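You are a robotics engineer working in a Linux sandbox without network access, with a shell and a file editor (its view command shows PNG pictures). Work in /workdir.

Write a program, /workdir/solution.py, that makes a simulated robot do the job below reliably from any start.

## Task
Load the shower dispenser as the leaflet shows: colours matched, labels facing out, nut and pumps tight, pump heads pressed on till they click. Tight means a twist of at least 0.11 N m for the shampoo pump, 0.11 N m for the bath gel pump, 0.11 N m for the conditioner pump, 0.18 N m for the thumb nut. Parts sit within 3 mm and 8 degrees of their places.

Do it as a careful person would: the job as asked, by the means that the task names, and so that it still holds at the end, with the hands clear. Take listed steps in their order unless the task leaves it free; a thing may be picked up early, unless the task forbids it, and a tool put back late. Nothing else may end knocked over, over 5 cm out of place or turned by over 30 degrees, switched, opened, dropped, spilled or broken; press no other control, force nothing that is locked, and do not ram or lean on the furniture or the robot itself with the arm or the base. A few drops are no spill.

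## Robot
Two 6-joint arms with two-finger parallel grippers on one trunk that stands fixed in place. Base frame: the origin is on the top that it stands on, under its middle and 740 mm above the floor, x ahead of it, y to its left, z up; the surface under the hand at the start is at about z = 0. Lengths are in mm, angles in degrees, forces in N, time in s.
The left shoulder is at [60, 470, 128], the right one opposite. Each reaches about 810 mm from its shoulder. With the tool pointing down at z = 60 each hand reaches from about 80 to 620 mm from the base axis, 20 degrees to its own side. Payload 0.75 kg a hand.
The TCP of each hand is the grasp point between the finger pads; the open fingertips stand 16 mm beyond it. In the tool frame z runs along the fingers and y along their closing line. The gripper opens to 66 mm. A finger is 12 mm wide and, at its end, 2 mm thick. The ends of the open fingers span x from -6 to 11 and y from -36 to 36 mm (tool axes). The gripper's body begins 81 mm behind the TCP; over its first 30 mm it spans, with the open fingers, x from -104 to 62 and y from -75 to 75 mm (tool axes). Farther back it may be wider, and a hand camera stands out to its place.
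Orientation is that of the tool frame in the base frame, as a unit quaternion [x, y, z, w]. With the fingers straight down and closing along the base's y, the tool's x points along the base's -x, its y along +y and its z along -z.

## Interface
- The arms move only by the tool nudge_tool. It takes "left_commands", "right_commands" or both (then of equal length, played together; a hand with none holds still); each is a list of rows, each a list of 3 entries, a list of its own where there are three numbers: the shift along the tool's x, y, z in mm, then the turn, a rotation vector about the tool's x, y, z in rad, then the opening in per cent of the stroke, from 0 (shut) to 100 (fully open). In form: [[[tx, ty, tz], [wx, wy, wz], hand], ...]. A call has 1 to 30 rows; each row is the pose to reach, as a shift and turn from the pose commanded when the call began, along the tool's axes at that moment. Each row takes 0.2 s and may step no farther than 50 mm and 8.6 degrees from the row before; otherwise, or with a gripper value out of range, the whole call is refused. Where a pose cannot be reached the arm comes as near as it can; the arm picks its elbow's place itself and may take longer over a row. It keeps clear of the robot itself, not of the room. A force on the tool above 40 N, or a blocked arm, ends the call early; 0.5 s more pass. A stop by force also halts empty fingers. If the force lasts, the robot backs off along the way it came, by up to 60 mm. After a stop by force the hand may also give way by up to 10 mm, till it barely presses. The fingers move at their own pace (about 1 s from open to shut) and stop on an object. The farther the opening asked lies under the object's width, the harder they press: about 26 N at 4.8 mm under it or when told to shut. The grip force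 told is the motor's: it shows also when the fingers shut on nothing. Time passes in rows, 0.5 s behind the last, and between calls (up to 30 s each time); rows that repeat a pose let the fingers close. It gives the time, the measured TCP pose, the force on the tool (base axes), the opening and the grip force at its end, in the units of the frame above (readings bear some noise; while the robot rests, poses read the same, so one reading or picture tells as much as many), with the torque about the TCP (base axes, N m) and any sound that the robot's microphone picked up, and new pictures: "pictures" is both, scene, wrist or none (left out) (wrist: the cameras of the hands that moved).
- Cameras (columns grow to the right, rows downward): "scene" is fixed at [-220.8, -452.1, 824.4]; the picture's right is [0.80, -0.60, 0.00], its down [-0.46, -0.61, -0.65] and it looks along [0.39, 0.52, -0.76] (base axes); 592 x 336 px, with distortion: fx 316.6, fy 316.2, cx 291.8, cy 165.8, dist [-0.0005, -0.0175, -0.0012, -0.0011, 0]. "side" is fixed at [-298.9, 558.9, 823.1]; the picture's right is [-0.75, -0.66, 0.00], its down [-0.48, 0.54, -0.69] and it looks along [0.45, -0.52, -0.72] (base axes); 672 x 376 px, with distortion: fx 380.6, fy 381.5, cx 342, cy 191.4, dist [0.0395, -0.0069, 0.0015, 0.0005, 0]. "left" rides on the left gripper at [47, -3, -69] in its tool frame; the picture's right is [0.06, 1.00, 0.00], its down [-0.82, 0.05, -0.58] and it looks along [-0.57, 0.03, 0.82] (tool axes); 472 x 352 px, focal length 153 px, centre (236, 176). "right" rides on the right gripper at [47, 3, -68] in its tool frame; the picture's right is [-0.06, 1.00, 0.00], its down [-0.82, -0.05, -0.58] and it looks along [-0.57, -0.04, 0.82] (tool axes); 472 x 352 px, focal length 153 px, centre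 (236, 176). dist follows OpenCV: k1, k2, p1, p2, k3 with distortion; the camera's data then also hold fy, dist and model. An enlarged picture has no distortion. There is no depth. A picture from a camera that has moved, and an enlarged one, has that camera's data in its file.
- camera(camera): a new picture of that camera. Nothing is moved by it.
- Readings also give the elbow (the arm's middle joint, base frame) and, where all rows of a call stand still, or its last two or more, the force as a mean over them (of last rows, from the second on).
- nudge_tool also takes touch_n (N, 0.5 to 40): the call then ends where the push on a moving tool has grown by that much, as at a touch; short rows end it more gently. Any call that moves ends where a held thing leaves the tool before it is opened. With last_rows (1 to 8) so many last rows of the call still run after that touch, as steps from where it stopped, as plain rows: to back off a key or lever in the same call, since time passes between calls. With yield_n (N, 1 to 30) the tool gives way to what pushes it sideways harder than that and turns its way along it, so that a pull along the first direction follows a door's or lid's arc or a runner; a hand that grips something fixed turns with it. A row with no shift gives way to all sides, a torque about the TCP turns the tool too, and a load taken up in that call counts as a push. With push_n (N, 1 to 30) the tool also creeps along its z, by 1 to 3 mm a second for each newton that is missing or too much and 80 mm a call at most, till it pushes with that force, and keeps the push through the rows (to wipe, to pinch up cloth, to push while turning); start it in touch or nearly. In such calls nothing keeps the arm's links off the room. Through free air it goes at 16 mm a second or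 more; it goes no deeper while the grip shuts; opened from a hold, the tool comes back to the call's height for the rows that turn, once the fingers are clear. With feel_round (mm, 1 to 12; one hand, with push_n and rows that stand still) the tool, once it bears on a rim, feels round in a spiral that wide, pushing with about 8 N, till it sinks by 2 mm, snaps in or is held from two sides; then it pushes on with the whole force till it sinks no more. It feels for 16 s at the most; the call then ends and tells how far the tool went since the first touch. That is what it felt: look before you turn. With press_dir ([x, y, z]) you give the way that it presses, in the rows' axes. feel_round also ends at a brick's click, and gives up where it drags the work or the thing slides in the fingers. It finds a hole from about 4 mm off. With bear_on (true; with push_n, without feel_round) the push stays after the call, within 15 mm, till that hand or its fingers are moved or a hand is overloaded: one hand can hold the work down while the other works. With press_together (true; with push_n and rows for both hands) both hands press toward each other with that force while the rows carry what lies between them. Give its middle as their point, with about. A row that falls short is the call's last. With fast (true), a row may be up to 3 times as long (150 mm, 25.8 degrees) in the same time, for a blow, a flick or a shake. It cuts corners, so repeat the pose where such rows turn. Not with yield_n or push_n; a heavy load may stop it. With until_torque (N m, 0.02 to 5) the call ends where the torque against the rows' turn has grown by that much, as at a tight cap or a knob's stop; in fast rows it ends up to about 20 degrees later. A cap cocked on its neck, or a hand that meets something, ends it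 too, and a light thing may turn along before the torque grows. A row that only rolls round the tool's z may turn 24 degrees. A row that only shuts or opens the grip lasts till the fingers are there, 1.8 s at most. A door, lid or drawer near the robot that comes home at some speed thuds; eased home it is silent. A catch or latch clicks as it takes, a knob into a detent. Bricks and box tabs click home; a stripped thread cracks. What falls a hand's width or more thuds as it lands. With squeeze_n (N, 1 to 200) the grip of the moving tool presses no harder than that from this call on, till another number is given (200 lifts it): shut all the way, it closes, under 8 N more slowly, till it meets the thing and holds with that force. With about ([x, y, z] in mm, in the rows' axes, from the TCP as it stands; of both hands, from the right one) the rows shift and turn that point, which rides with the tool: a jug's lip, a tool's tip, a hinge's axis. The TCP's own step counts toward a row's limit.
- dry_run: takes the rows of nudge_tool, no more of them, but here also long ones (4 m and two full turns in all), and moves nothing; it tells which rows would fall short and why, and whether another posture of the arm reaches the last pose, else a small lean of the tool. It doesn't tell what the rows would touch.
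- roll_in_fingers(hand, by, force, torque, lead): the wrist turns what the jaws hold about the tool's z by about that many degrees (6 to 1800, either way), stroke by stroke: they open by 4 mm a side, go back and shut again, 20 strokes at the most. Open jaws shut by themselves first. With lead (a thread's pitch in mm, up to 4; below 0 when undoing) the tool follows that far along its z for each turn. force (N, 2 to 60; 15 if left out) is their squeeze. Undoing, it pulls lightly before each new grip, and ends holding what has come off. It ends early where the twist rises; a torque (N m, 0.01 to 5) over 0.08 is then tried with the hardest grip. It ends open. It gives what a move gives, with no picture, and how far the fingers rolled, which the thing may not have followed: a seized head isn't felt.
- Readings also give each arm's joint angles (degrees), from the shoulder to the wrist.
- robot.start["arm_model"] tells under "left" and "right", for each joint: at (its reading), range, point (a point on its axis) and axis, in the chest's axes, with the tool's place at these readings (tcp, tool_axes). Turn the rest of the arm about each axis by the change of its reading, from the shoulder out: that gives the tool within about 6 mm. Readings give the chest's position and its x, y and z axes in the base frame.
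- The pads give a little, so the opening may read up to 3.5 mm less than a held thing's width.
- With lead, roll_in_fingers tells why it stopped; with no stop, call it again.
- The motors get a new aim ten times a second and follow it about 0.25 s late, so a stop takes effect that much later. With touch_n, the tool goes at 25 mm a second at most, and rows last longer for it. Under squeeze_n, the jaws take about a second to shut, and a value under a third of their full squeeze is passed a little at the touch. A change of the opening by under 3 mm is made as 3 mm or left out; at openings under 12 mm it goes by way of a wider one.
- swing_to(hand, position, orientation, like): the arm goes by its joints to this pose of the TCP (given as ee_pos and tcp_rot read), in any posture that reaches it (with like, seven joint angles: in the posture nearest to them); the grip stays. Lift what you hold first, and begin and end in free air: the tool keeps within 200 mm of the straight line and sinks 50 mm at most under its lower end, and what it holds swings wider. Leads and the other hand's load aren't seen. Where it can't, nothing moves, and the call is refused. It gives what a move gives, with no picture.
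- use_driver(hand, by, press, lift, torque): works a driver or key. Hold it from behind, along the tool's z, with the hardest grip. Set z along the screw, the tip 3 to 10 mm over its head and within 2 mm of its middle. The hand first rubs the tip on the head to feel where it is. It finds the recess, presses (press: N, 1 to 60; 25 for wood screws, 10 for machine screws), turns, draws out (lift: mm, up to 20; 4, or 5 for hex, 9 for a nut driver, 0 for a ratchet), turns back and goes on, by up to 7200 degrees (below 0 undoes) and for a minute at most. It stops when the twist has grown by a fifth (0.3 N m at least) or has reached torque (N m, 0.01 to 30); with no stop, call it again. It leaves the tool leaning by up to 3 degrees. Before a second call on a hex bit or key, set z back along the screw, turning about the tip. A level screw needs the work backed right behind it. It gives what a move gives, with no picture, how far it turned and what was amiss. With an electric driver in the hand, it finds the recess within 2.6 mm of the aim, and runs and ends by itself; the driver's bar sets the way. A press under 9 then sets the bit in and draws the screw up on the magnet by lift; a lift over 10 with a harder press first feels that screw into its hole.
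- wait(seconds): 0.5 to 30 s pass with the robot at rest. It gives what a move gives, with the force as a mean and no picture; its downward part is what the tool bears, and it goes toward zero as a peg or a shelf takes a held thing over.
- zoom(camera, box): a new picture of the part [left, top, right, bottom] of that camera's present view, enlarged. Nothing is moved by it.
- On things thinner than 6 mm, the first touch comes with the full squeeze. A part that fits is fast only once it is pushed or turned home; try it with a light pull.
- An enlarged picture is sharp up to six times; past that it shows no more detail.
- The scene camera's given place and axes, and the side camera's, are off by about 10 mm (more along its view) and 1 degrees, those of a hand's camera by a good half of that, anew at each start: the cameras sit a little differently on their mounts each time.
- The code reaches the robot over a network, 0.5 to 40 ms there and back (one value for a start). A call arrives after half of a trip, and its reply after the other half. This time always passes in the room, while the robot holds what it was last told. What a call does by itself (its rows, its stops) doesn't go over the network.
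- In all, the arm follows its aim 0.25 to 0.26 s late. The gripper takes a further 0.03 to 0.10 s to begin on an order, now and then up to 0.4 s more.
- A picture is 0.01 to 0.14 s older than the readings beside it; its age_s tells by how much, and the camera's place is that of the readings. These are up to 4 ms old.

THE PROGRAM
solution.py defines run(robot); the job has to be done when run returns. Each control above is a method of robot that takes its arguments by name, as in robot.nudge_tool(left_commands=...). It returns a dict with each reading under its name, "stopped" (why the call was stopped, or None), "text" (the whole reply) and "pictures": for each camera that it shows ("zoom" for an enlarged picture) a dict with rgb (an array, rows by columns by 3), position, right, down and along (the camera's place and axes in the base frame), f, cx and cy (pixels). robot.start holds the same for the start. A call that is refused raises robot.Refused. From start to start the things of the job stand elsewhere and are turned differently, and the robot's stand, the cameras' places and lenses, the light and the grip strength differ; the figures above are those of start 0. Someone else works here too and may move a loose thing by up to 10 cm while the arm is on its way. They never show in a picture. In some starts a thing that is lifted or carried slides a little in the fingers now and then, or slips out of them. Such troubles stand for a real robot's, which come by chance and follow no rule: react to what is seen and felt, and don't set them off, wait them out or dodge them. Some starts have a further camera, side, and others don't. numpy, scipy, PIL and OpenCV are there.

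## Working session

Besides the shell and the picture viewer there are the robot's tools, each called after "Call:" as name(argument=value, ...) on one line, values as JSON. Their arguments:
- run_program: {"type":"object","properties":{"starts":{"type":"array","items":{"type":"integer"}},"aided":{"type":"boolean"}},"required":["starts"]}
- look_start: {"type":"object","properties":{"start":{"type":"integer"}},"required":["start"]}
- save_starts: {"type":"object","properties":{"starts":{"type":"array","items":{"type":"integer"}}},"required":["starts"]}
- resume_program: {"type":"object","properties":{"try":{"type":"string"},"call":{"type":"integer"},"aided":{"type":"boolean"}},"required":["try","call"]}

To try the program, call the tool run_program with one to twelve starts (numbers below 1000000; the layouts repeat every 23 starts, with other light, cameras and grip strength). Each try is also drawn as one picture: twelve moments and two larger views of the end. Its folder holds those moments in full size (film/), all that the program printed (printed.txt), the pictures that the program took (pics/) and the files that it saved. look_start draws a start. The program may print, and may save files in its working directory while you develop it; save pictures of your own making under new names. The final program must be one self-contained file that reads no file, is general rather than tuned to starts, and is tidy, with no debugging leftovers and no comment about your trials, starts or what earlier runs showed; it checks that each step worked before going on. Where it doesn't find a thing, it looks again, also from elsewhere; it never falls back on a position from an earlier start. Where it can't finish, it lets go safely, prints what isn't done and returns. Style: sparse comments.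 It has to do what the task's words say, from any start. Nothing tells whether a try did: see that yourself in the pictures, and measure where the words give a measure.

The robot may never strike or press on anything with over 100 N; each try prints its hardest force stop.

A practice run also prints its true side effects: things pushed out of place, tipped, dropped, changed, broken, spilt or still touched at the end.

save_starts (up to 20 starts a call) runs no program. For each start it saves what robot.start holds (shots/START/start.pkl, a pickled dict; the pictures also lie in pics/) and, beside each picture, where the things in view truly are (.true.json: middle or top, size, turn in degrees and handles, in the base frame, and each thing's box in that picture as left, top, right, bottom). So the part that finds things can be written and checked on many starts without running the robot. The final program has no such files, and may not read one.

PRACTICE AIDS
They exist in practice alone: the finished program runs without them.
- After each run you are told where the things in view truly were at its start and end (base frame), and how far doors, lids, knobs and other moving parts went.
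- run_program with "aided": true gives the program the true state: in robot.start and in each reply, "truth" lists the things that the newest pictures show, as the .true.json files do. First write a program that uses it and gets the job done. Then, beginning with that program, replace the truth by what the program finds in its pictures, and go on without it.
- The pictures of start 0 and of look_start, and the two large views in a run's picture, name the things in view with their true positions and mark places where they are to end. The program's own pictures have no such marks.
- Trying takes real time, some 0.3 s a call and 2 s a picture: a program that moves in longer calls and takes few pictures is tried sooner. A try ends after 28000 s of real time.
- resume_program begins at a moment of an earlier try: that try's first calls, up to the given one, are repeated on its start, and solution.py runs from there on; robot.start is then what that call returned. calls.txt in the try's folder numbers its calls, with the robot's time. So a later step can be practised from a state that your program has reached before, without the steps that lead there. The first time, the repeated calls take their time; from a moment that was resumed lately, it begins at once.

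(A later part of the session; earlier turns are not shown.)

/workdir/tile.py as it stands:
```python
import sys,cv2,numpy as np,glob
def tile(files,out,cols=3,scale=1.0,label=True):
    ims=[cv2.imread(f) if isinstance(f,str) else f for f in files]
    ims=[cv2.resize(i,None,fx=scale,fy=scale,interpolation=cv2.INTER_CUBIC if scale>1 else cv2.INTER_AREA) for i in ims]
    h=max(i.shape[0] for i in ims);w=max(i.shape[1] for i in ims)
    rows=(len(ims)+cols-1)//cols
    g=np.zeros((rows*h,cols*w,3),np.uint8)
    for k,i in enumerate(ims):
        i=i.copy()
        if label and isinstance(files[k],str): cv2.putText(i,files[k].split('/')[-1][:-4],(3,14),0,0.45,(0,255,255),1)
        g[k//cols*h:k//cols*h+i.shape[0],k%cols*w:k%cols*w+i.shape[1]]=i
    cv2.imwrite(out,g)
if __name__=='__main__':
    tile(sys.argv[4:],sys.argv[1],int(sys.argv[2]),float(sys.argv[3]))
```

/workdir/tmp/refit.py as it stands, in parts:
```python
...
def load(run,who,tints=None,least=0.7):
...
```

```bash
cd /workdir; cat src/job.py src/dev.py src/devlog.py src/devvis.py; cat tmp/fits.py tmp/refit.py tmp/lay.py tmp/parts0.py
```

```text
from cell import *


# ---------------------------------------------------------------- the job

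MOUTH = {'bottle': 26.0, 'yoke': 19.9, 'nut': 9.1, 'pump': 10.0, 'head': 14.0}
STAGES = {'bottle': (30, 8, 3), 'yoke': (28, 8, 3), 'nut': (28, 10, 3), 'pump': (118, 40, 12, 3), 'head': (30, 10, 3)}


def upright(T, z):
    return pose([*T[:2, 3], z], rz(heading(T)))


class Job(Cell):
    def seat(self, part):
        """Where the part belongs, in the base's frame."""
        if part.sort == 'bottle':
            return pose([0, self.pocket[part.tint], FLOOR])
        if part.sort == 'yoke':
            holes = np.array([(0, self.pocket[t]) for t in COLOURS] + [(STUD_X, 0)])
            pegs = np.array([apply(self.parts['bottle', t].fitted, [0, 0, NECK])[:2] for t in COLOURS] + [(STUD_X, 0)])
            A = np.vstack([[[1, 0, -y], [0, 1, x]] for x, y in holes])
            x, y, turn = np.linalg.lstsq(A, (pegs - holes).ravel(), rcond=None)[0]
            return pose([x, y, FLOOR + SHOULDER], rz(turn))
        if part.sort == 'nut':
            return pose([STUD_X, 0, FLOOR + SHOULDER + 5])
        if part.sort == 'pump':
            return pose(apply(self.parts['bottle', part.tint].fitted, [0, 0, NECK - 10]))
        return pose(apply(self.parts['pump', part.tint].fitted, [0, 0, 20]))

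    def stance(self, arm, part, T, rise):
        """The cost of having the hand at this pose: nearness to obstacles and to the ends of its reach."""
        slack = min(arm.slack(T), arm.slack(shifted(T, rise * UP)))
        if slack < 0.5:
            return np.inf
        P = hand_points(round(part.kind.width + 10))
        gaps = np.minimum(self.gaps(apply(T, P), part), self.gaps(apply(shifted(T, 30 * UP), P), part))
        room = gaps[:-1].min()
        return (max(0, 14 - room) / 5) ** 2 + 20 * max(0, 2 - room) + max(0, -gaps[-1]) / 12 + 4 / (1 + slack) + (arm.ik(T)[5] / 1.6) ** 2

    def plan(self, part, seat, arms=None):
        """The arm, its grasp and the turned seat that suit both the part's place and its seat."""
        best, costs = (np.inf,), {}
        rises = RACK_TOP + 4 if part.sort == 'pump' else 40, MOUTH[part.sort] + STAGES[part.sort][0]
        for arm, grasp in itertools.product(arms or self.arms, part.kind.grasps):
            cost = ((180 - lean(grasp)) / 14) ** 2
            if cost < best[0]:
                cost += self.stance(arm, part, part.T @ grasp, rises[0])
            for turn in part.kind.turns if cost < best[0] else ():
                turned = seat @ pose(R=rz(rad(turn)))
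                key = arm.name, (np.round(turned @ grasp, 2) + 0.0).tobytes()
                if key not in costs:
                    costs[key] = self.stance(arm, part, self.calib.base @ turned @ grasp, rises[1])
                if cost + costs[key] < best[0]:
                    best = cost + costs[key], arm, grasp, turned
        if best[0] > 60:
            raise Trouble(f'no hand can bring the {part.name} to its place')
        return best[1:]

    def inspect(self, part):
        """Look at a loose part from above."""
        arm, yoke = self.nearest(part.T[:3, 3]), part.sort == 'yoke'
        top = apply(part.T, [0, 0, part.shape.points[:, 2].max()])
        self.visit(arm, top, (260 if yoke else 190) * UP)
        self.look(arm, part, spread(6, 5, 7, 5) if yoke else spread(6, 0.5, 0.2, 10), rough=True)
        pic = self.look(arm, part, spread(2, 3, 3, 2) if yoke else spread(2, 0.5, 0.2, 2))
        if yoke:
            spots = np.stack(np.meshgrid(*(c + np.arange(-100, 100, 3.0) for c in part.T[:2, 3]), 14.0), -1).reshape(-1, 3)
            wood = in_view(pic, spots, self.things()) & (pic.sample(pic.mask('wood'), pic.project(spots)[None])[0] > 0.6)
            self.rest = [Patch(spots[wood, :2], 14)]
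        if part.sort == 'bottle':
            self.find_label(arm, part)

    def find_label(self, arm, part):
        """Turn the bottle's frame to the face that has a label between coloured bands."""
        spots = np.array([[(-21, y, z) for y in (-12, -4, 4, 12) for z in zs] for zs in ((48, 65, 84), (18, 30, 97))]).reshape(-1, 3)
        pics = self.shots + [arm.snap()]
        for _ in range(4):
            faces, signs, seen = [part.T @ pose(R=rz(k * np.pi / 2)) for k in range(4)], np.zeros(4), np.zeros(4)
            for (k, T), pic in itertools.product(enumerate(faces), pics):
                P = apply(T, spots)
                way = pic.eye - P.mean(0)
                weight = -T[:3, 0] @ way / norm(way) ** 2 * 300
                if weight > 0.2 and in_view(pic, P, self.things(part)).all():
                    label, band = pic.sample(pic.mask(part.tint), pic.project(P)[None]).reshape(2, -1).mean(1)
                    signs[k], seen[k] = signs[k] + weight * (band - label), seen[k] + weight
            signs /= seen + 0.1
            if np.sort(signs)[-1] > 0.2 + max(0, np.sort(signs)[-2]):
                part.T = faces[signs.argmax()]
                return
            T = faces[np.argmin(seen - [0.1 * F[:3, 0] @ self.calib.base[:3, 0] for F in faces])]
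            self.visit(arm, apply(T, [0, 0, 70]), 190 * UP - 130 * T[:3, 0])
            self.look(arm, part, spread(2, 0.5, 0.2, 2))
            pics.append(arm.snap(part.corners()))
        raise Trouble(f'the label of the {part.name} is not to be seen')

    def take(self, arm, part, grasp):
        """Come down round the part, shut the fingers and lift it clear."""
        width, yoke = part.kind.width, part.sort == 'yoke'
        self.go(arm, shifted(part.T @ grasp, 40 * UP), width + 16)
        for rise in (40 if part.sort == 'bottle' else 28), 6:
            self.look(arm, part, spread(3, 2, 1.5, 2) if yoke else spread(3, 0.5, 0.2, 2))
            goal = shifted(part.T @ grasp, rise * UP)
            arm.must(arm.move(goal, 15))
            arm.settle(goal, side=1.5, height=2.5, angle=2, tries=3)
        self.look(arm, part, spread(1.5, 1.5, 1, 1) if yoke else spread(1.5, 0.5, 0.2, 1))
        goal = part.T @ grasp
        if yoke:
            arm.settle(shifted(goal, 6 * UP), side=0.8, height=2)
            arm.set_opening(width + 6)
            goal = goal @ pose([0, 0, min(0, apply(goal, hand_points(round(width + 6)))[:, 2].min() - part.corners()[:, 2].min() + 1)])
        arm.must(arm.move(goal, 6))
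        arm.settle(goal, (0, 0, part.kind.pad), side=0.7, height=0.8, tries=5)
        arm.set_opening(0)
        if abs(arm.opening - width + 1.5) > 4:
            raise Lost(f'the fingers missed the {part.name}')
        hold = inv(arm.T) @ part.T
        centring = gap(inv(grasp), hold) * [0, 1, 0, 1, 0, len(part.kind.turns) == 1]
        arm.held, arm.hold = part, motion(-centring, np.array([0, 0, part.kind.pad])) @ hold
        arm.hold[1, 3] -= apply(arm.hold @ grasp, [0, 0, part.kind.pad])[1]
        arm.must(arm.move(shifted(arm.T, (RACK_TOP + 2 if part.sort == 'pump' else 40) * UP), 15))

    def look_in_hand(self, arm, pics, others=()):
        """Measure how the held part sits in the fingers."""
        part, tool = arm.held, pics[0].tool
        axes = np.kron(np.eye(2), tool[:3, :3])
        pieces, pivot = part.pieces(tool @ arm.hold), apply(tool, [0, 0, part.kind.pad])
        fits = [fit(pieces, pics, axes @ np.diag(np.square([x, 0.4, z, rad(0.5), rad(tip), rad(0.6)])) @ axes.T, pivot, [pics[0].fingers, *others], rough)
                for x, z, tip, rough in ((1, 1, 1, False), (3, 6, 7, True))]
        found = max(fits, key=lambda f: f.share + 0.06 * (f is fits[0]))
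        if found.share < 0.45 or arm.opening < part.kind.width - 6:
            raise Lost(f'the {part.name} has slipped')
        arm.hold = inv(tool) @ found.move @ tool @ arm.hold

    def home(self, arm, seat):
        """Look at the held part and the dispenser together; gives the tool's pose with the part on its seat."""
        part = arm.held
        group = [self.base] + [t for p in self.things() if getattr(p, 'fitted', None) is not None for t in p.pieces()]
        mouth = apply(self.calib.base @ seat, MOUTH[part.sort] * UP)
        held = Thing(part.shape, arm.T @ arm.hold)
        pics = [arm.snap(np.vstack([t.corners() for t in group])), arm.snap(part.pieces(held.T)[0].corners())]
        if part.sort != 'yoke':
            pics.append(arm.snap(mouth + ring(26, 0, n=8)))
        self.look_in_hand(arm, pics[1:] if part.sort != 'yoke' else pics)
        held.T = pics[0].tool @ arm.hold
        cov = 3 * self.calib.doubt(pics[0], mouth, base=True) + spread(1, 1.5, 0.4, 0.3)
        found = fit([t.at(arm.drift @ t.T) for t in group], pics[::2], cov, mouth, [pics[0].fingers, held])
        if found.share < 0.45:
            raise Trouble(f'the place for the {part.name} is not to be made out')
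        arm.drift = found.move @ arm.drift
        return arm.drift @ self.calib.base @ seat @ inv(arm.hold)

    def line_up(self, arm, seat):
        """Bring the held part to just above its mouth; gives the tool's pose with the part on its seat."""
        sort, arm.drift = arm.held.sort, pose()
        self.look_in_hand(arm, [arm.snap(arm.held.pieces(arm.T @ arm.hold)[0].corners(), 14)])
        rises = [MOUTH[sort] + h for h in STAGES[sort]]
        self.go(arm, shifted(self.calib.base @ seat @ inv(arm.hold), rises[0] * UP))
        angle = 0.35 if sort == 'yoke' else 1.0
        for k, rise in enumerate(rises + rises[-1:] * 4):
            home = self.home(arm, seat)
            goal, tip = shifted(home, rise * UP), arm.hold[:3, 3]
            miss = arm.miss(goal, tip)
            if k >= len(rises) and norm(miss[:2]) < 0.55 and deg(norm(miss[3:])) < 1.5 * angle:
                break
            if k == 0 and (sort != 'pump' or norm(miss[:2]) < 2):
                continue
            if abs(miss[2]) > 4:
                arm.must(arm.move(goal, 12))
            last = rise == rises[-1]
            arm.settle(goal, tip, 0.4 if last else 1.0, 1.0 if last else 2.0, angle if last else 2 * angle)
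        return home

    def let_go(self, arm, rise=45):
        part = arm.held
        arm.set_opening(part.kind.width + 8)
        part.T, arm.held = arm.T @ arm.hold, None
        arm.move(shifted(arm.T, rise * UP), 15)

    def check(self, arm, part, seat, doubt):
        """Measure a part against the rest of the dispenser; gives how far it is off its seat."""
        part.fitted = None
        group = [self.base] + [t for p in self.things(part) if getattr(p, 'fitted', None) is not None for t in p.pieces()]
        part.T = self.calib.base @ seat
        pivot = apply(part.T, part.kind.shape.points.mean(0))
        pics = [arm.snap(np.vstack([t.corners() for t in group])), arm.snap(part.pieces()[0].corners(), 10)]
        frame = fit(group, pics, 3 * self.calib.doubt(pics[0], pivot, base=True), pivot, [pics[0].fingers, part]).move
        found = fit(part.pieces(frame @ part.T), pics[1:], doubt, pivot, [pics[0].fingers] + [t.at(frame @ t.T) for t in group])
        if found.share < 0.45:
            raise Lost(f'the {part.name} is not on its seat')
        part.fitted = inv(frame @ self.calib.base) @ found.move @ frame @ part.T
        return gap(part.fitted, seat)

    def bring(self, part):
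        self.inspect(part)
        arm, grasp, seat = self.plan(part, self.seat(part))
        self.take(arm, part, grasp)
        return arm, seat, self.line_up(arm, seat)

    def slide_in(self, arm, home, sort):
        """Lower the held part through its mouth onto its seat."""
        for rise in MOUTH[sort] - 5, -1.5:
            goal = shifted(home, rise * UP)
            arm.must(arm.move(goal, 4))
            miss = arm.miss(goal)
        return miss

    def load_bottle(self, part):
        arm, seat, home = self.bring(part)
        self.slide_in(arm, home, 'bottle')
        self.let_go(arm, 70)
        self.check(arm, part, seat, spread(0.6, 1, 0.3, 1))

    def load_yoke(self, part):
        arm, seat, home = self.bring(part)
        self.slide_in(arm, home, 'yoke')
        self.let_go(arm, 70)
        self.rest = []
        self.check(arm, part, seat, spread(0.8, 2, 1, 0.7))

    def steps(self):
        arm = self.nearest(np.mean([self.parts['bottle', t].T[:3, 3] for t in COLOURS], 0))
        far_first = sorted(COLOURS, key=lambda t: -norm(apply(self.calib.base, [0, self.pocket[t], 0]) - arm.shoulder))
        return [('bottle', t) for t in far_first] + [('yoke', 'black')]

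    def do(self, key):
        getattr(self, 'load_' + key[0])(self.parts[key])
import sys,os,time,pickle,json,traceback
import job,cell,find,calib,vis
from job import *
from devvis import draw
np.set_printoptions(suppress=True,linewidth=220,precision=2)
class Proxy:
    def __init__(s,robot,n=0): s._r=robot; s.start=robot.start; s.Refused=robot.Refused; s.n=n; s.t=0; s.truth={}; s.spent=0
    def __getattr__(s,n):
        f=getattr(s._r,n)
        def g(**k):
            s.n+=1; t0=time.time(); r=f(**k); s.spent+=time.time()-t0; s.t=r.get('time_s',s.t)
            for t in r.get('truth') or []: s.truth[t['name']]=t
            txt=r.get('text','')
            extra=[l for l in txt.split('\n') if l and not l.startswith(('left','right','time','chest','picture','Picture'))]
            if n not in('zoom','camera') and (r.get('stopped') or n in('roll_in_fingers','dry_run') or 'out of reach' in txt or 'sound' in txt or 'heard' in txt): log('  !',n,r.get('stopped'),extra)
            return r
        return g
LOG=None; ROBOT=None; DEPTH=[0]; NP=[0]; SAVE=True
def log(*a):
    global LOG
    if LOG is None: LOG=open('log.txt','w')
    print('%4d %5.1f'%(ROBOT.n,ROBOT.t)+'  '*DEPTH[0],*a,file=LOG,flush=True)
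def G(g): return '[%s | %s]'%(' '.join('%.1f'%v for v in g[:3]),' '.join('%.1f'%v for v in deg(g[3:])))
_fit=vis.fit
def tfit(things,pics,cov,pivot=None,others=(),rough=False,width=None):
    f=_fit(things,pics,cov,pivot,others,rough,width); NP[0]+=1; who=sys._getframe(1).f_code.co_name
    log('fit#%d'%NP[0],who,things[0].tint,'R' if rough else '','%.2f n%d'%(f.share,f.count),G(f.x),'sd',G(np.sqrt(np.diag(f.cov))))
    if SAVE:
        os.makedirs('fits',exist_ok=True)
        cv2.imwrite('fits/%03d.jpg'%NP[0],np.hstack([draw(p,[t.at(f.move@t.T) for t in things],others,1) for p in pics]),[1,88])
        if SAVE>1: pickle.dump(([(t.T,t.tint,t.shape) for t in things],[(np.uint8(p.rgb),p.T,p.f,p.centre,p.table) for p in pics],cov,pivot,[(o.T,o.tint,o.shape) for o in others],rough,f.x),open('fits/%03d.pkl'%NP[0],'wb'))
    return f
for m in(job,cell,find,calib): m.fit=tfit
def show(x):
    if isinstance(x,(Part,Arm)): return x.name
    if isinstance(x,np.ndarray): return 'T(%s y%.0f l%.0f)'%(x[:3,3].round(1),deg(heading(x)),lean(x)) if x.shape==(4,4) else G(x) if x.shape==(6,) else str(x) if x.size<8 else '..'
    if isinstance(x,(tuple,list)): return '('+', '.join(show(v) for v in x[:4])+')'
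    return '%.1f'%x if isinstance(x,float) else str(x)[:40] if isinstance(x,(str,int,bool,np.bool_,type(None))) else '..'
def trace(cls,name,after=None,head=True):
    f=getattr(cls,name)
    def g(self,*a,**k):
        if head: log('>',name,*map(show,a))
        DEPTH[0]+=head
        try: r=f(self,*a,**k)
        finally: DEPTH[0]-=head
        if after: log('<',name,after(self,r,*a,**k))
        return r
    setattr(cls,name,g)
SKIP='things nearest gaps stance seat tour base go look visit spot see_base park steps do'.split()
for c in(Cell,Job):
    for n in list(vars(c)):
        if callable(vars(c)[n]) and not n.startswith('_') and n not in SKIP: trace(c,n,(lambda s,r,*a,**k:show(r)) if n in('plan','check','slide_in') else None,n not in('home','look_in_hand'))
trace(Job,'home',lambda s,r,arm,*a,**k:'miss '+G(arm.miss(r,arm.hold[:3,3]))+' hold '+show(arm.hold)+' op %.1f'%arm.opening,False)
trace(Cell,'spot',lambda s,r,p,*a,**k:p.name+' '+show(p.T),False)
trace(Cell,'go',lambda s,r,arm,goal,*a,**k:arm.name+' '+show(goal)+' q%s'%deg(arm.q).round(),False)
trace(Arm,'settle',lambda s,r,goal,point=(0,0,0),*a,**k:str(r)+' '+G(s.miss(goal,point)),False)
trace(Arm,'set_opening',lambda s,r,o:'%.1f -> %.1f %.0fN'%(o,s.opening,s.squeeze),False)
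def attach(j,robot):
    j.robot=robot
    for a in j.arms: a.robot=robot
def checkpoint(j,name):
    r=j.robot; attach(j,None)
    for p in j.shots: p.masks={}
    for v in j.calib.views: v[0].masks={}
    try: pickle.dump((j,r.n),open(f'ck_{name}.pkl','wb'))
    finally: attach(j,r)
    log('== checkpoint',name,'call',r.n)
def begin(robot,resume=None):
    global ROBOT
    if resume:
        j,n=pickle.load(open(resume,'rb')); ROBOT=Proxy(robot,n); attach(j,ROBOT)
        for p in j.parts.values(): p.kind=KINDS[p.sort]; p.shape=p.kind.whole
        return j
    ROBOT=Proxy(robot); return Job(ROBOT)
import pickle,time,cv2,numpy as np
class Log:
    def __init__(s,robot,keep=True):
        s._r=robot; s.start=robot.start; s.Refused=robot.Refused; s.log=[('start',{},robot.start,{})]; s.note={}; s.keep=keep
    def __getattr__(s,n):
        f=getattr(s._r,n)
        def g(**k):
            r=f(**k); s.log.append((n,k,r,dict(s.note))); return r
        return g
    def save(s,f='log.pkl'): pickle.dump(s.log,open(f,'wb'))
from vis import *
def draw(pic,things,others=(),scale=2,col=(0,0,255)):
    im=cv2.resize(np.clip(pic.rgb[...,::-1]*1.15,0,255).astype(np.uint8),None,fx=scale,fy=scale,interpolation=cv2.INTER_CUBIC)
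    for t in things:
        P,n,outer=outline(t,pic,[o for o in things if o is not t]+list(others),3.0)
        for (u,v),o in zip(pic.project(P),outer):
            cv2.circle(im,(int(((u+.5)*scale-.5)*16),int(((v+.5)*scale-.5)*16)),10,(255,255,0) if o else col,-1,cv2.LINE_AA,4)
    return im
def shape_fit(make,params,views,free,iters=4,others=lambda v:(),verbose=True):
    """views: list of [pics, T, tint, cov]; adjusts params and each T."""
    params=dict(params)
    for it in range(iters):
        sh=make(params); H=np.eye(len(free))*0.05; g=np.zeros(len(free))
        alt=[make({**params,k:params[k]+0.2}) for k in free]
        for v in views:
            pics,T,tint,cov=v[:4]; oth=others(v)
            f=fit([Thing(sh,T,tint)],pics,cov,others=oth,width=2.0); v[1]=T=f.move@T
            if f.share<0.4: continue
            rows=[]
            for pic in pics:
                P,n,outer=outline(Thing(sh,T,tint),pic,oth)
                if not len(P): continue
                uv=pic.project(P); J=np.einsum('nk,nkj->nj',n,pixel_rates(pic,P,T[:3,3]))
                off,w=edge_peaks(pic,uv,n,outer,tint,6)
                cols=[]
                from scipy.spatial import cKDTree
                for a in alt:
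                    P2,n2,_=outline(Thing(a,T,tint),pic,(),0.7); uv2=pic.project(P2)
                    d,i=cKDTree(np.c_[uv2,n2*6]).query(np.c_[uv,n*6])
                    cols.append(np.where(d<3,((uv2[i]-uv)*n2[i]).sum(1),0)/0.2)
                rows.append((np.c_[np.array(cols).T,J],off,w))
            J,off,w=(np.concatenate(x) for x in zip(*rows))
            w=w*np.exp(-.5*(off/(2.0 if it<iters-2 else 1.2))**2); w=w/(w.sum(1,keepdims=True)+.08)
            A=(J.T*w.sum(1))@J; b=J.T@(w*off).sum(1); n=len(free)
            K=np.linalg.inv(A[n:,n:]+np.linalg.inv(cov)*1)
            H+=A[:n,:n]-A[:n,n:]@K@A[n:,:n]; g+=b[:n]-A[:n,n:]@K@b[n:]
        d=np.linalg.solve(H,g)
        for k,x in zip(free,d): params[k]=round(params[k]+float(np.clip(x*1.2,-1,1)),2)
        if verbose: print(it,{k:params[k] for k in free},flush=True)
    if verbose: print('sd',dict(zip(free,np.sqrt(np.diag(np.linalg.inv(H))).round(2).tolist())))
    return params
import sys,cv2,numpy as np; sys.path[:0]=['.']
run=sys.argv[1]; ims=[]
for n in sys.argv[2:]:
    im=cv2.imread(f'runs/{run}/fits/{int(n):03d}.jpg')
    for k in range(0,im.shape[1],472):
        x=im[:,k:k+472].copy(); cv2.putText(x,n,(3,14),0,.5,(0,255,255),1); ims.append(x)
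from tile import tile
tile(ims,'tmp/a.png',3)
import sys,pickle,re; sys.path[:0]=['src','.','tmp']
from shapes import *
from devvis import *
from tile import tile
np.set_printoptions(suppress=True,linewidth=200,precision=2)
def load(run,who,tints=None,least=0.7):
    for l in open(f'runs/{run}/log.txt'):
        m=re.search(r'fit#(\d+) (\w+) (\w+) (R?) +([\d.]+)',l)
        if m and m[2] in who and (tints is None or m[3] in tints) and float(m[5])>least:
            th,pp,cov,piv,oth,rough,x=pickle.load(open(f'runs/{run}/fits/{int(m[1]):03d}.pkl','rb')); pics=[]
            for rgb,T,f,c,tb in pp:
                p=Picture(dict(rgb=rgb,f=f,cx=c[0]+.5,cy=c[1]+.5,position=T[:3,3],right=T[:3,0],down=T[:3,1],along=T[:3,2]),tb); pics.append(p)
            D=motion(x,piv)
            yield int(m[1]),m[4],pics,[Thing(s,D@T,t) for T,t,s in th],[Thing(s,T,t) for T,t,s in oth]
def base(d):
    wide,long,top,rim,bore,low=[d[k] for k in 'wide long top rim bore low'.split()]; pt=d['pt']; X=d['px']
    solids=[block(d['pf'],d['pb'],-d['pl'],d['pl'],d['p0'],pt,1),turned([(d['pr'],pt),(d['pr'],d['pz']-.4),(d['pr']-.4,d['pz'])],(X,0)),turned([(d['sr'],d['pz']),(d['sr'],d['sz']-.6),(d['sr']-.6,d['sz'])],(X,0))]
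    solids+=[turned([(d['cr'],pt),(d['cr'],d['cz'])],(x,y)) for x in(d['c0'],d['c1']) for y in(-d['cy'],d['cy'])]
    walls=[(bore,wide,3-long,long-3),(3-wide,wide-3,PITCH+bore,long),(-wide,wide,bore,PITCH-bore)]
    for s in 1,-1:
        for box,bevel in zip(walls,(rim-bore)*np.array([[1,0,0,0],[0,0,1,0],[0,0,1,-1]])):
            solids.append(Solid(np.vstack([oblong(*box,pt),oblong(*box,low),oblong(*(box+bevel),top)])*[s,s,1],False))
    edges=border(ring(d['pr'],d['pz'],(X,0)))+border(oblong(-wide,wide,-long,long,top,5))
    for y in -PITCH,0,PITCH:
        edges+=border(oblong(-rim,rim,y-rim,y+rim,top,2),(0,1),(-.8,.6))+border(oblong(-bore,bore,y-bore,y+bore,low,1.5),(-.8,.6),(-1,0))
    return Shape(solids,edges)
if __name__=='__main__':
    d=dict(wide=28.4,long=88.3,top=31.8,rim=23.2,bore=21.8,low=29.3,pt=5.8,p0=0,px=52.2,pf=-33,pb=70,pl=109.5,pr=8.9,pz=110,sr=2.6,sz=126,cr=3.8,cz=8,c0=-23.6,c1=60.5,cy=100)
    V=[]
    for n,r,pics,th,oth in load('012_start4',('see_base','home','check'),('None',)):
        if len(V)%1==0 and (n<23 or n in(32,38,41,42,53,59,62,63)): V.append([pics[-1:] if n<23 else pics,th[0].T,None,spread(3,3,1,1),oth+th[1:]])
    print(len(V)); d=shape_fit(base,d,V,[k for k in d if k!='top'],iters=5,others=lambda v:v[4],verbose=False); print({k:float(v) for k,v in d.items()})
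    tile([draw(p,[Thing(base(d),v[1])],v[4],1) for v in V[4:7]+V[-6:-3] for p in v[0]],'tmp/a.png',3)
import json,glob
for s in range(24):
    T={}
    for f in glob.glob(f'shots/{s}/**/*.true.json',recursive=True):
        for t in json.load(open(f))['things']: T[t['name']]=t
    sh=lambda n:n.replace('square ','').replace('shampoo','G').replace('bath gel','O').replace('conditioner','P').replace(' bottle','b').replace(' pump head','h').replace(' pump','p').replace('locking ','').replace('thumb ','')
    side=bool(glob.glob(f'shots/{s}/**/*side.png',recursive=True))
    print(s,'S' if side else '-',' '.join('%s(%d,%d|%d%s)'%(sh(n),*t['centre'][:2],(t['yaw']+90+180)%360-180,' z%d t%d'%(t['centre'][2],t['tilt']) if 'yoke' in n else '') for n,t in sorted(T.items(),key=lambda x:sh(x[0])[::-1]) if sh(n) not in('Gp','Op')))
import sys,pickle,json,glob; sys.path[:0]=['src','.','tmp']
from devvis import *
from tile import tile
np.set_printoptions(suppress=True,linewidth=200,precision=2)
def hole(r,z,at=(0,0),n=24): return border(ring(r,z,at,n),(0,1),(-1,0))
def bottle(d):
    h,r,e,s=d['h'],d['r'],d['e'],d['s']
    lv=[(0,1),(1,0),(s-e,0),(s-e*.5,e*.134),(s-e*.134,e*.5),(s,e)]
    body=Solid(np.vstack([oblong(-h+i,h-i,-h+i,h-i,z,max(r-i,.5)) for z,i in lv]))
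    neck=turned([(d['n'],s),(d['n'],125.3),(d['n']-.5,126)])
    c=[np.array([-h-.05,y,z]) for y,z in((-d['lw'],d['l0']),(d['lw'],d['l0']),(d['lw'],d['l1']),(-d['lw'],d['l1']))]
    E=[(a,b,[-1,0,0],[-1,0,0],False) for a,b in zip(c,c[1:]+c[:1])]
    return Shape([body,neck],hole(d['i'],126)+E)
def yoke(d):
    t=5; L=88; w=d['w']; r=d['r']; a=np.linspace(0,np.pi/2,5)
    loop=oblong(-w,w,-L,L,t,r); tab=np.array([[w,-d['t0'],t],[d['tx'],-d['t1'],t],[d['tx'],d['t1'],t],[w,d['t0'],t]])
    loop=np.vstack([loop,tab]); E=border(loop,outline=True)+border(loop-[0,0,t],(0,-1),(1,0),True)
    for at,r in[((0,y),d['hr']) for y in(-d['p'],0,d['p'])]+[((d['sx'],0),d['sr'])]:
        E+=border(ring(r,t,at,24),(0,1),(-1,0),True)
    return Shape([block(-w,w,-L,L,0,t,d['r'],False),Solid(np.vstack([tab,tab-[0,0,t]]),False)],E,True)
def nut(d):
    return Shape([turned([(d['r']-.4,d['z']),(d['r'],d['z']+.5),(d['r'],14.5),(d['r']-.4,15)]),turned([(d['hub'],0),(d['hub'],d['z'])])],hole(d['i'],15,n=16))
def pump(d):
    return Shape([turned([(d['r'],0),(d['r'],d['z']-d['c']),(d['r']-d['c'],d['z'])]),turned([(d['s'],d['z']),(d['s'],d['top']-.5),(d['s']-.5,d['top'])])])
def head(d):
    x=-d['len']; w=d['w']
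    sp=Solid([[xx,y,z] for xx,ww,z0,z1 in((-10,d['w0'],d['z0'],d['z1']),(x,w,d['z2'],d['z3'])) for y,z in((-ww,z0+1),(-ww+1,z0),(ww-1,z0),(ww,z0+1),(ww,z1-1),(ww-1,z1),(-ww+1,z1),(-ww,z1-1))])
    return Shape([turned([(d['r'],d['z']),(d['r'],21-d['c']),(d['r']-d['c'],21)]),turned([(d['hub'],0),(d['hub'],d['z'])]),sp])
P=dict(bottle=dict(h=21,r=3,e=3,s=108,n=11.7,i=9.3,lw=17,l0=38,l1=90),yoke=dict(w=22,r=7,t0=18,t1=11,tx=62,hr=13,p=60,sx=52,sr=3.5),nut=dict(r=13.3,z=5,hub=8,i=3.2),pump=dict(r=15.3,z=16,c=1,s=3.6,top=34),head=dict(r=12.3,z=14,c=1.5,hub=10,len=33.5,w=3.7,w0=4,z0=13,z1=19.5,z2=12,z3=18))
M=dict(bottle=bottle,yoke=yoke,nut=nut,pump=pump,head=head)
def tint(n): return 'green' if 'shampoo' in n else 'orange' if 'bath' in n else 'pink' if 'cond' in n else 'black' if 'yoke' in n else 'brass'
def truthpose(t):
    k=t['name'].split()[-1]; R=rz(rad(t['yaw']+90)); c=np.array(t['centre'],float)
    off=dict(bottle=[0,0,-63],yoke=[-20,0,-2.5],nut=[0,0,-7.5],pump=[0,0,35],head=[10.5,0,-10.5])[k]
    return pose(c+R@off,R)
def table_of(rgb):
    c=np.log(np.asarray(rgb,float)+4); a,b=c[...,0]-c[...,1],c[...,1]-c[...,2]; ok=(abs(a-.07)<.13)&(abs(b-.19)<.13)&(c.max(2)>4.3)
    return (np.median(a[ok]),np.median(b[ok]),np.exp(np.median(c.max(2)[ok]))) if ok.sum()>500 else (.07,.19,135)
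if __name__=='__main__':
    kind=sys.argv[1]; views=[]
    for run in('009_start22','009_start4','009_start0','010_start0'):
        L=pickle.load(open(f'runs/{run}/log.pkl','rb')); tr={t['name']:t for t in L[0][2]['truth']}; last=None
        for i,(n,k,r,note) in enumerate(L):
            if n=='camera': last=r['pictures'][k['camera']]
            name=note.get('name',''); name='conditioner pump' if name=='pump' else name
            if n=='zoom' and name.endswith(kind) and k['camera'] in('left','right'):
                pic=Picture(r['pictures']['zoom'],table_of(last['rgb'])); T=truthpose(tr[name]); piv=T[:3,3]+[0,0,90 if kind=='bottle' else 8]
                A=lever(piv-pic.eye); cov=A@spread(5,5,2,2.5)@A.T+spread(1,1,8 if kind=='yoke' else .1,.1)
                t=Thing(M[kind](P[kind]),T,tint(name)); f=fit([t],[pic],cov,piv,rough=True); f2=fit([t.at(f.move@T)],[pic],spread(3,3,2,2),width=3)
                print(run,i,'%.2f %d'%(f2.share,f2.count),f.x[:3],deg(f.x[3:]))
                if f2.count>40: views.append([[pic],f2.move@f.move@T,tint(name),spread(4,4,1.5,2),f2.share])
    good=[v for v in views if v[4]>float(sys.argv[2])]
    d=shape_fit(M[kind],P[kind],good,[k for k in P[kind] if k not in sys.argv[3:]],iters=7)
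    print(d); tile([draw(v[0][0],[Thing(M[kind](d),v[1],v[2])],scale=1) for v in good[::1+(len(good)-1)//9]],'tmp/a.png',3)
```

View /workdir/start0/pics/000_scene.png

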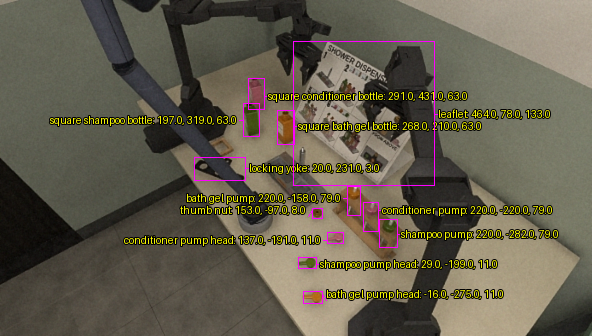

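```bash
cd /workdir; python3 - <<'E'
import json,glob
T={}
for f in glob.glob('shots/4/**/*.true.json',recursive=True):
    for t in json.load(open(f))['things']: T[t['name']]=t
for n,t in T.items(): print({k:v for k,v in t.items() if k!='box'})
E
ls runs/012_start4 runs/012_start4/film; sed -n '/checkpoint bottle_orange/,$p' runs/012_start4/log.txt | cut -c1-190
```

```text
{'name': 'square shampoo bottle', 'centre': [302.0, 197.0, 63.0], 'size': [42.0, 42.0, 126.0], 'yaw': -95.0, 'tilt': 0, 'foot_top_z': [0.0, 126.0]}
{'name': 'square bath gel bottle', 'centre': [179.0, 120.0, 63.0], 'size': [42.0, 42.0, 126.0], 'yaw': -82.0, 'tilt': 0, 'foot_top_z': [0.0, 126.0]}
{'name': 'square conditioner bottle', 'centre': [215.0, 323.0, 63.0], 'size': [42.0, 42.0, 126.0], 'yaw': -94.0, 'tilt': 0, 'foot_top_z': [0.0, 126.0]}
{'name': 'locking yoke', 'centre': [63.0, 221.0, 17.0], 'size': [176.0, 84.0, 5.0], 'yaw': -64.0, 'tilt': 0, 'foot_top_z': [14.0, 19.0]}
{'name': 'thumb nut', 'centre': [60.0, -104.0, 8.0], 'size': [27.0, 27.0, 15.0], 'yaw': -63.0, 'tilt': 0, 'foot_top_z': [0.0, 15.0]}
{'name': 'shampoo pump', 'centre': [220.0, -382.0, 79.0], 'size': [31.0, 31.0, 138.0], 'yaw': -90.0, 'tilt': 0, 'foot_top_z': [10.0, 148.0]}
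{'name': 'bath gel pump', 'centre': [220.0, -258.0, 79.0], 'size': [31.0, 31.0, 138.0], 'yaw': -90.0, 'tilt': 0, 'foot_top_z': [10.0, 148.0]}
{'name': 'conditioner pump', 'centre': [220.0, -320.0, 79.0], 'size': [31.0, 31.0, 138.0], 'yaw': -90.0, 'tilt': 0, 'foot_top_z': [10.0, 148.0]}
{'name': 'shampoo pump head', 'centre': [91.0, -293.0, 11.0], 'size': [25.0, 46.0, 21.0], 'yaw': -69.0, 'tilt': 0, 'foot_top_z': [0.0, 21.0]}
{'name': 'bath gel pump head', 'centre': [5.0, -343.0, 11.0], 'size': [25.0, 46.0, 21.0], 'yaw': -61.0, 'tilt': 0, 'foot_top_z': [0.0, 21.0]}
{'name': 'conditioner pump head', 'centre': [125.0, -193.0, 11.0], 'size': [25.0, 46.0, 21.0], 'yaw': -118.0, 'tilt': 0, 'foot_top_z': [0.0, 21.0]}
{'name': 'leaflet', 'centre': [457.0, -84.0, 133.0], 'size': [420.0, 193.0, 265.0], 'yaw': -75.0, 'tilt': 0, 'foot_top_z': [0.0, 265.0]}
runs/012_start4:
calls.txt
ck_bottle_green.pkl
ck_bottle_orange.pkl
ck_bottle_pink.pkl
ck_survey.pkl
film
film.png
fits
log.txt
pics
printed.txt
solution.py

runs/012_start4/film:
00_0s.png
01_16s.png
02_28s.png
03_47s.png
04_67s.png
05_80s.png
06_98s.png
07_109s.png
08_128s.png
09_151s.png
10_168s.png
11_190s.png
 157 125.8 == checkpoint bottle_orange call 157
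 157 125.8 > load_bottle shampoo bottle
 157 125.8   > bring shampoo bottle
 157 125.8     > inspect shampoo bottle
 158 128.2       < go left T([345.2 162.8 242.2] y131 l180) q[47. 12. 72. -0. 96. -2.]
 159 128.2       fit#65 look green R 1.00 n330 [-1.5 0.1 -0.2 | 0.3 0.4 1.2] sd [0.1 0.1 0.3 | 0.1 0.1 0.2]
 160 128.2       fit#66 look green  1.00 n374 [0.0 -0.1 -0.1 | 0.1 0.1 -0.0] sd [0.0 0.0 0.2 | 0.1 0.1 0.2]
 160 128.2       > find_label left shampoo bottle
 161 128.2     > plan shampoo bottle T([ 0.  60.   5.8] y0 l0)
 161 128.2     < plan (left, T([-0.  -2.4 96. ] y90 l180), T([ 0.  60.   5.8] y0 l0))
 161 128.2     > take left shampoo bottle T([-0.  -2.4 96. ] y90 l180)
 162 130.6       < go left T([299.6 194.8 133.3] y85 l180) q[ 49.   4. 104.   0.  73. -46.]
 163 130.6       fit#67 look green  0.95 n380 [-1.1 -0.5 -0.2 | -0.2 -0.1 -0.4] sd [0.0 0.1 0.1 | 0.1 0.1 0.2]
 164 131.4       < settle True [0.2 -0.3 2.4 | -0.3 -0.3 -0.2]
 165 131.4       fit#68 look green  0.95 n383 [0.3 0.0 0.4 | -0.1 -0.1 0.1] sd [0.0 0.1 0.1 | 0.1 0.1 0.2]
 167 133.3       < settle True [-0.5 -0.5 2.3 | -0.3 0.2 0.1]
 168 133.3       fit#69 look green  0.93 n359 [-0.3 -0.3 0.2 | -0.1 0.1 -0.1] sd [0.0 0.1 0.1 | 0.1 0.1 0.2]
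 169 134.1       < settle True [0.0 -0.1 -0.6 | 0.2 0.5 0.0]
 170 135.7       < set_opening 0.0 -> 41.1 24N
 171 136.8     > line_up left T([ 0.  60.   5.8] y0 l0)
 172 136.8       fit#70 look_in_hand green  0.90 n318 [0.2 -0.8 0.2 | 0.0 -0.4 -0.1] sd [0.0 0.1 0.1 | 0.1 0.1 0.3]
 172 136.8       fit#71 look_in_hand green R 0.89 n317 [0.2 -0.8 0.2 | 0.0 -0.4 -0.1] sd [0.0 0.1 0.1 | 0.1 0.1 0.3]
 173 139.8       < go left T([158.8   8.4 158.1] y90 l180) q[ 78.  23.  71.  -0.  86. -12.]
 176 139.8       fit#72 look_in_hand green  0.83 n536 [0.1 -0.1 -0.1 | 0.0 -0.2 -0.1] sd [0.0 0.1 0.1 | 0.1 0.0 0.2]
 176 139.8       fit#73 look_in_hand green R 0.82 n539 [0.1 -0.1 -0.1 | 0.0 -0.2 -0.0] sd [0.0 0.1 0.1 | 0.1 0.0 0.2]
 176 139.8       fit#74 home None  0.76 n527 [-0.7 -0.4 1.4 | 0.4 0.1 -0.1] sd [0.1 0.1 0.3 | 0.2 0.2 0.1]
 176 139.8       < home miss [0.7 0.3 -58.0 | 0.5 0.5 0.1] hold T([ 1.3  0.1 96.5] y90 l180) op 41.1
 179 139.8       fit#75 look_in_hand green  0.81 n537 [0.0 -0.0 0.0 | -0.0 0.0 0.0] sd [0.0 0.1 0.1 | 0.1 0.0 0.2]
 179 139.8       fit#76 look_in_hand green R 0.80 n536 [0.0 -0.0 -0.0 | -0.0 0.0 -0.0] sd [0.0 0.1 0.1 | 0.1 0.0 0.2]
 179 139.8       fit#77 home None  0.74 n528 [-0.0 0.1 0.5 | 0.1 -0.0 -0.0] sd [0.1 0.1 0.3 | 0.2 0.2 0.1]
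 179 139.8       < home miss [0.7 0.4 -57.5 | 0.6 0.5 0.0] hold T([ 1.3  0.1 96.5] y90 l180) op 41.1
 184 144.2       < settle True [0.1 0.2 -1.6 | 0.4 0.2 -0.2]
 187 144.2       fit#78 look_in_hand green  0.85 n540 [-0.0 0.0 0.0 | -0.0 0.0 0.0] sd [0.0 0.1 0.1 | 0.1 0.0 0.2]
 187 144.2       fit#79 look_in_hand green R 0.85 n540 [-0.0 0.0 0.0 | -0.0 0.0 -0.0] sd [0.0 0.1 0.1 | 0.1 0.0 0.2]
 187 144.2       fit#80 home None  0.80 n596 [-0.2 -0.0 0.1 | -0.1 -0.0 0.0] sd [0.1 0.1 0.2 | 0.2 0.1 0.1]
 187 144.2       < home miss [-0.0 0.2 -35.5 | 0.3 0.2 -0.2] hold T([ 1.3  0.1 96.4] y90 l180) op 41.1
 196 151.2       < settle False [-0.8 1.2 -0.6 | 0.7 0.3 0.1]
 199 151.2       fit#81 look_in_hand green  0.79 n539 [-0.0 0.1 0.3 | -0.0 -0.0 -0.0] sd [0.0 0.1 0.1 | 0.1 0.0 0.2]
 199 151.2       fit#82 look_in_hand green R 0.81 n540 [-0.1 0.2 0.5 | -0.1 -0.0 0.1] sd [0.0 0.1 0.1 | 0.1 0.0 0.2]
 199 151.2       fit#83 home None  0.83 n626 [-0.1 0.0 0.2 | -0.0 -0.0 0.0] sd [0.1 0.1 0.2 | 0.2 0.1 0.1]
 199 151.2       < home miss [-0.8 1.2 -29.7 | 0.7 0.3 0.1] hold T([ 1.3  0.1 96.1] y90 l180) op 41.1
 207 157.3       < settle False [-0.7 -0.0 0.7 | 0.1 0.3 0.1]
 210 157.3       fit#84 look_in_hand green  0.82 n540 [0.0 -0.0 -0.1 | 0.0 0.0 -0.0] sd [0.0 0.1 0.1 | 0.1 0.0 0.2]
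 210 157.3       fit#85 look_in_hand green R 0.84 n540 [0.0 -0.0 -0.1 | 0.0 0.0 0.0] sd [0.0 0.1 0.1 | 0.1 0.0 0.2]
 210 157.3       fit#86 home None  0.81 n563 [-0.1 -0.2 -0.1 | 0.0 0.0 0.0] sd [0.0 0.1 0.2 | 0.2 0.1 0.1]
 210 157.3       < home miss [-0.8 -0.2 -28.4 | 0.1 0.3 0.2] hold T([ 1.3  0.1 96.2] y90 l180) op 41.1
 218 163.6       < settle False [0.6 -1.4 0.2 | 0.0 -0.0 -0.1]
 221 163.6       fit#87 look_in_hand green  0.83 n546 [0.0 -0.1 -0.2 | 0.0 -0.0 -0.1] sd [0.0 0.1 0.1 | 0.0 0.0 0.2]
 221 163.6       fit#88 look_in_hand green R 0.83 n546 [0.0 -0.1 -0.2 | 0.0 -0.0 -0.1] sd [0.0 0.1 0.1 | 0.0 0.0 0.2]
 221 163.6       fit#89 home None  0.86 n455 [0.3 0.2 -0.1 | 0.0 -0.0 0.0] sd [0.1 0.1 0.2 | 0.2 0.1 0.1]
 221 163.6       < home miss [0.9 -1.2 -28.7 | 0.0 0.0 -0.0] hold T([ 1.3  0.2 96.4] y90 l180) op 41.1
 225 166.7       < settle True [0.2 0.3 0.1 | 0.3 0.1 0.0]
 228 166.7       fit#90 look_in_hand green  0.82 n542 [-0.1 0.1 0.2 | -0.1 0.0 0.2] sd [0.0 0.1 0.1 | 0.0 0.0 0.2]
 228 166.7       fit#91 look_in_hand green R 0.82 n542 [-0.1 0.1 0.1 | -0.0 0.0 0.1] sd [0.0 0.1 0.1 | 0.0 0.0 0.2]
 228 166.7       fit#92 home None  0.83 n610 [0.1 0.0 0.1 | -0.0 0.1 -0.0] sd [0.1 0.1 0.2 | 0.2 0.1 0.1]
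 228 166.7       < home miss [0.3 0.3 -29.1 | 0.4 0.2 -0.2] hold T([ 1.3  0.1 96.2] y90 l180) op 41.1
 228 166.7   > slide_in left T([158.1   7.6 104.1] y90 l180) bottle
 230 169.8   < slide_in [-0.3 0.9 -0.9 | 0.0 0.1 0.1]
 230 169.8   > let_go left 70
 231 171.1     < set_opening 50.0 -> 50.1 0N
 232 172.8   > check left shampoo bottle T([ 0.  60.   5.8] y0 l0) ..
 234 172.8     fit#93 check None  0.81 n949 [-0.5 -0.1 1.9 | -0.0 0.2 -0.0] sd [0.1 0.2 0.2 | 0.1 0.1 0.1]
 234 172.8     fit#94 check green  0.90 n318 [0.2 0.3 -0.5 | -0.2 -0.1 0.0] sd [0.0 0.1 0.2 | 0.1 0.1 0.2]
 234 172.8   < check [0.3 -0.0 -0.5 | -0.2 -0.1 0.0]
 234 172.8 == checkpoint bottle_green call 234
 234 172.8 > load_yoke yoke
 234 172.8   > bring yoke
 234 172.8     > inspect yoke
 235 174.6       < go left T([ 50.4 155.3 203.1] y86 l180) q[ 91.  -8. 104.  -0.  84.  -2.]
 236 174.6       fit#95 look black R 0.90 n249 [-2.2 0.7 3.8 | 0.1 0.3 -0.6] sd [0.1 0.1 0.5 | 0.7 1.1 0.1]
 237 174.6       fit#96 look black  0.88 n267 [-0.0 -0.6 0.1 | -0.0 0.1 -0.0] sd [0.1 0.1 0.5 | 0.6 0.9 0.1]
 237 174.6     > plan yoke T([  0.1   0.3 111.9] y0 l0)
 237 174.6     < plan (left, T([-0.  26.2 15.4] y90 l170), T([  0.1   0.3 111.9] y0 l0))
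 237 174.6     > take left yoke T([-0.  26.2 15.4] y90 l170)
 238 176.9       < go left T([ 30.3 234.6  69. ] y115 l170) q[ 93.  -7. 132.   6.  65.  25.]
 239 176.9       fit#97 look black  0.95 n246 [-0.9 0.0 -0.5 | -0.0 -0.3 -0.1] sd [0.1 0.1 0.2 | 0.3 0.5 0.1]
 241 178.4       < settle True [-0.7 -0.6 -0.6 | 0.6 -0.2 0.2]
 242 178.4       fit#98 look black  0.96 n247 [-0.0 -0.1 0.3 | 0.1 -0.1 -0.0] sd [0.1 0.1 0.2 | 0.3 0.5 0.1]
 244 180.1       < settle True [-0.6 -0.3 1.6 | -0.5 -0.2 -0.1]
 245 180.1       fit#99 look black  0.90 n240 [0.1 -0.3 0.1 | -0.0 -0.0 -0.0] sd [0.1 0.1 0.1 | 0.2 0.5 0.1]
 245 180.1       < settle True [-0.5 -0.6 1.7 | -0.5 -0.2 -0.1]
 246 181.1       < set_opening 46.0 -> 45.9 0N
 251 184.7       < settle True [-0.1 -0.4 0.6 | 0.1 -0.7 -0.2]
 252 186.1       < set_opening 0.0 -> 39.3 24N
 253 187.2     > line_up left T([  0.1   0.3 111.9] y0 l0)
 254 187.2       fit#100 look_in_hand black  0.97 n201 [0.8 -1.3 0.1 | -0.3 0.1 -0.2] sd [0.1 0.1 0.2 | 0.2 0.4 0.1]
 254 187.2       fit#101 look_in_hand black R 0.97 n201 [0.8 -1.3 0.1 | -0.3 0.1 -0.2] sd [0.1 0.1 0.2 | 0.2 0.4 0.1]
 255 190.1       < go left T([159.2 -22.7 174.1] y92 l170) q[ 79.  41.  39.  -1. 111. -10.]
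 257 190.1       fit#102 look_in_hand black  0.98 n376 [-0.0 -0.2 0.2 | -0.0 0.1 -0.0] sd [0.0 0.1 0.1 | 0.1 0.4 0.1]
 257 190.1       fit#103 look_in_hand black R 0.98 n375 [-0.0 -0.2 0.2 | -0.0 0.1 -0.0] sd [0.0 0.1 0.1 | 0.1 0.4 0.1]
 257 190.1       fit#104 home None  0.00 n0 [0.0 0.0 0.0 | 0.0 0.0 0.0] sd [2.3 1.6 2.6 | 0.6 0.5 0.4]
 257 190.1 Traceback (most recent call last):
  File "solution.py", line 9, in run
    for key in j.steps(): j.do(key); checkpoint(j,key[0]+'_'+key[1])
                          ~~~~^^^^^
  File "/workdir/src/job.py", line 227, in do
    getattr(self, 'load_' + key[0])(self.parts[key])
    ~~~~~~~~~~~~~~~~~~~~~~~~~~~~~~~^^^^^^^^^^^^^^^^^
  File "/workdir/src/dev.py", line 44, in g
    try: r=f(self,*a,**k)
           ~^^^^^^^^^^^^^
  File "/workdir/src/job.py", line 215, in load_yoke
    arm, seat, home = self.bring(part)
                      ~~~~~~~~~~^^^^^^
  File "/workdir/src/dev.py", line 44, in g
    try: r=f(self,*a,**k)
           ~^^^^^^^^^^^^^
  File "/workdir/src/job.py", line 198, in bring
    return arm, seat, self.line_up(arm, seat)
                      ~~~~~~~~~~~~^^^^^^^^^^^
  File "/workdir/src/dev.py", line 44, in g
    try: r=f(self,*a,**k)
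           ~^^^^^^^^^^^^^
  File "/workdir/src/job.py", line 161, in line_up
    home = self.home(arm, seat)
  File "/workdir/src/dev.py", line 44, in g
    try: r=f(self,*a,**k)
           ~^^^^^^^^^^^^^
  File "/workdir/src/dev.py", line 44, in g
    try: r=f(self,*a,**k)
           ~^^^^^^^^^^^^^
  File "/workdir/src/job.py", line 149, in home
    raise Trouble(f'the place for the {part.name} is not to be made out')
arm.Trouble: the place for the yoke is not to be made out
```

```bash
cd /workdir; python3 tmp/fits.py 012_start4 92 93 102 ; ls pics exp | head -40
```

```text
exp:
e2.py
e3.py
e4.py
e5.py
e6.py

pics:
```

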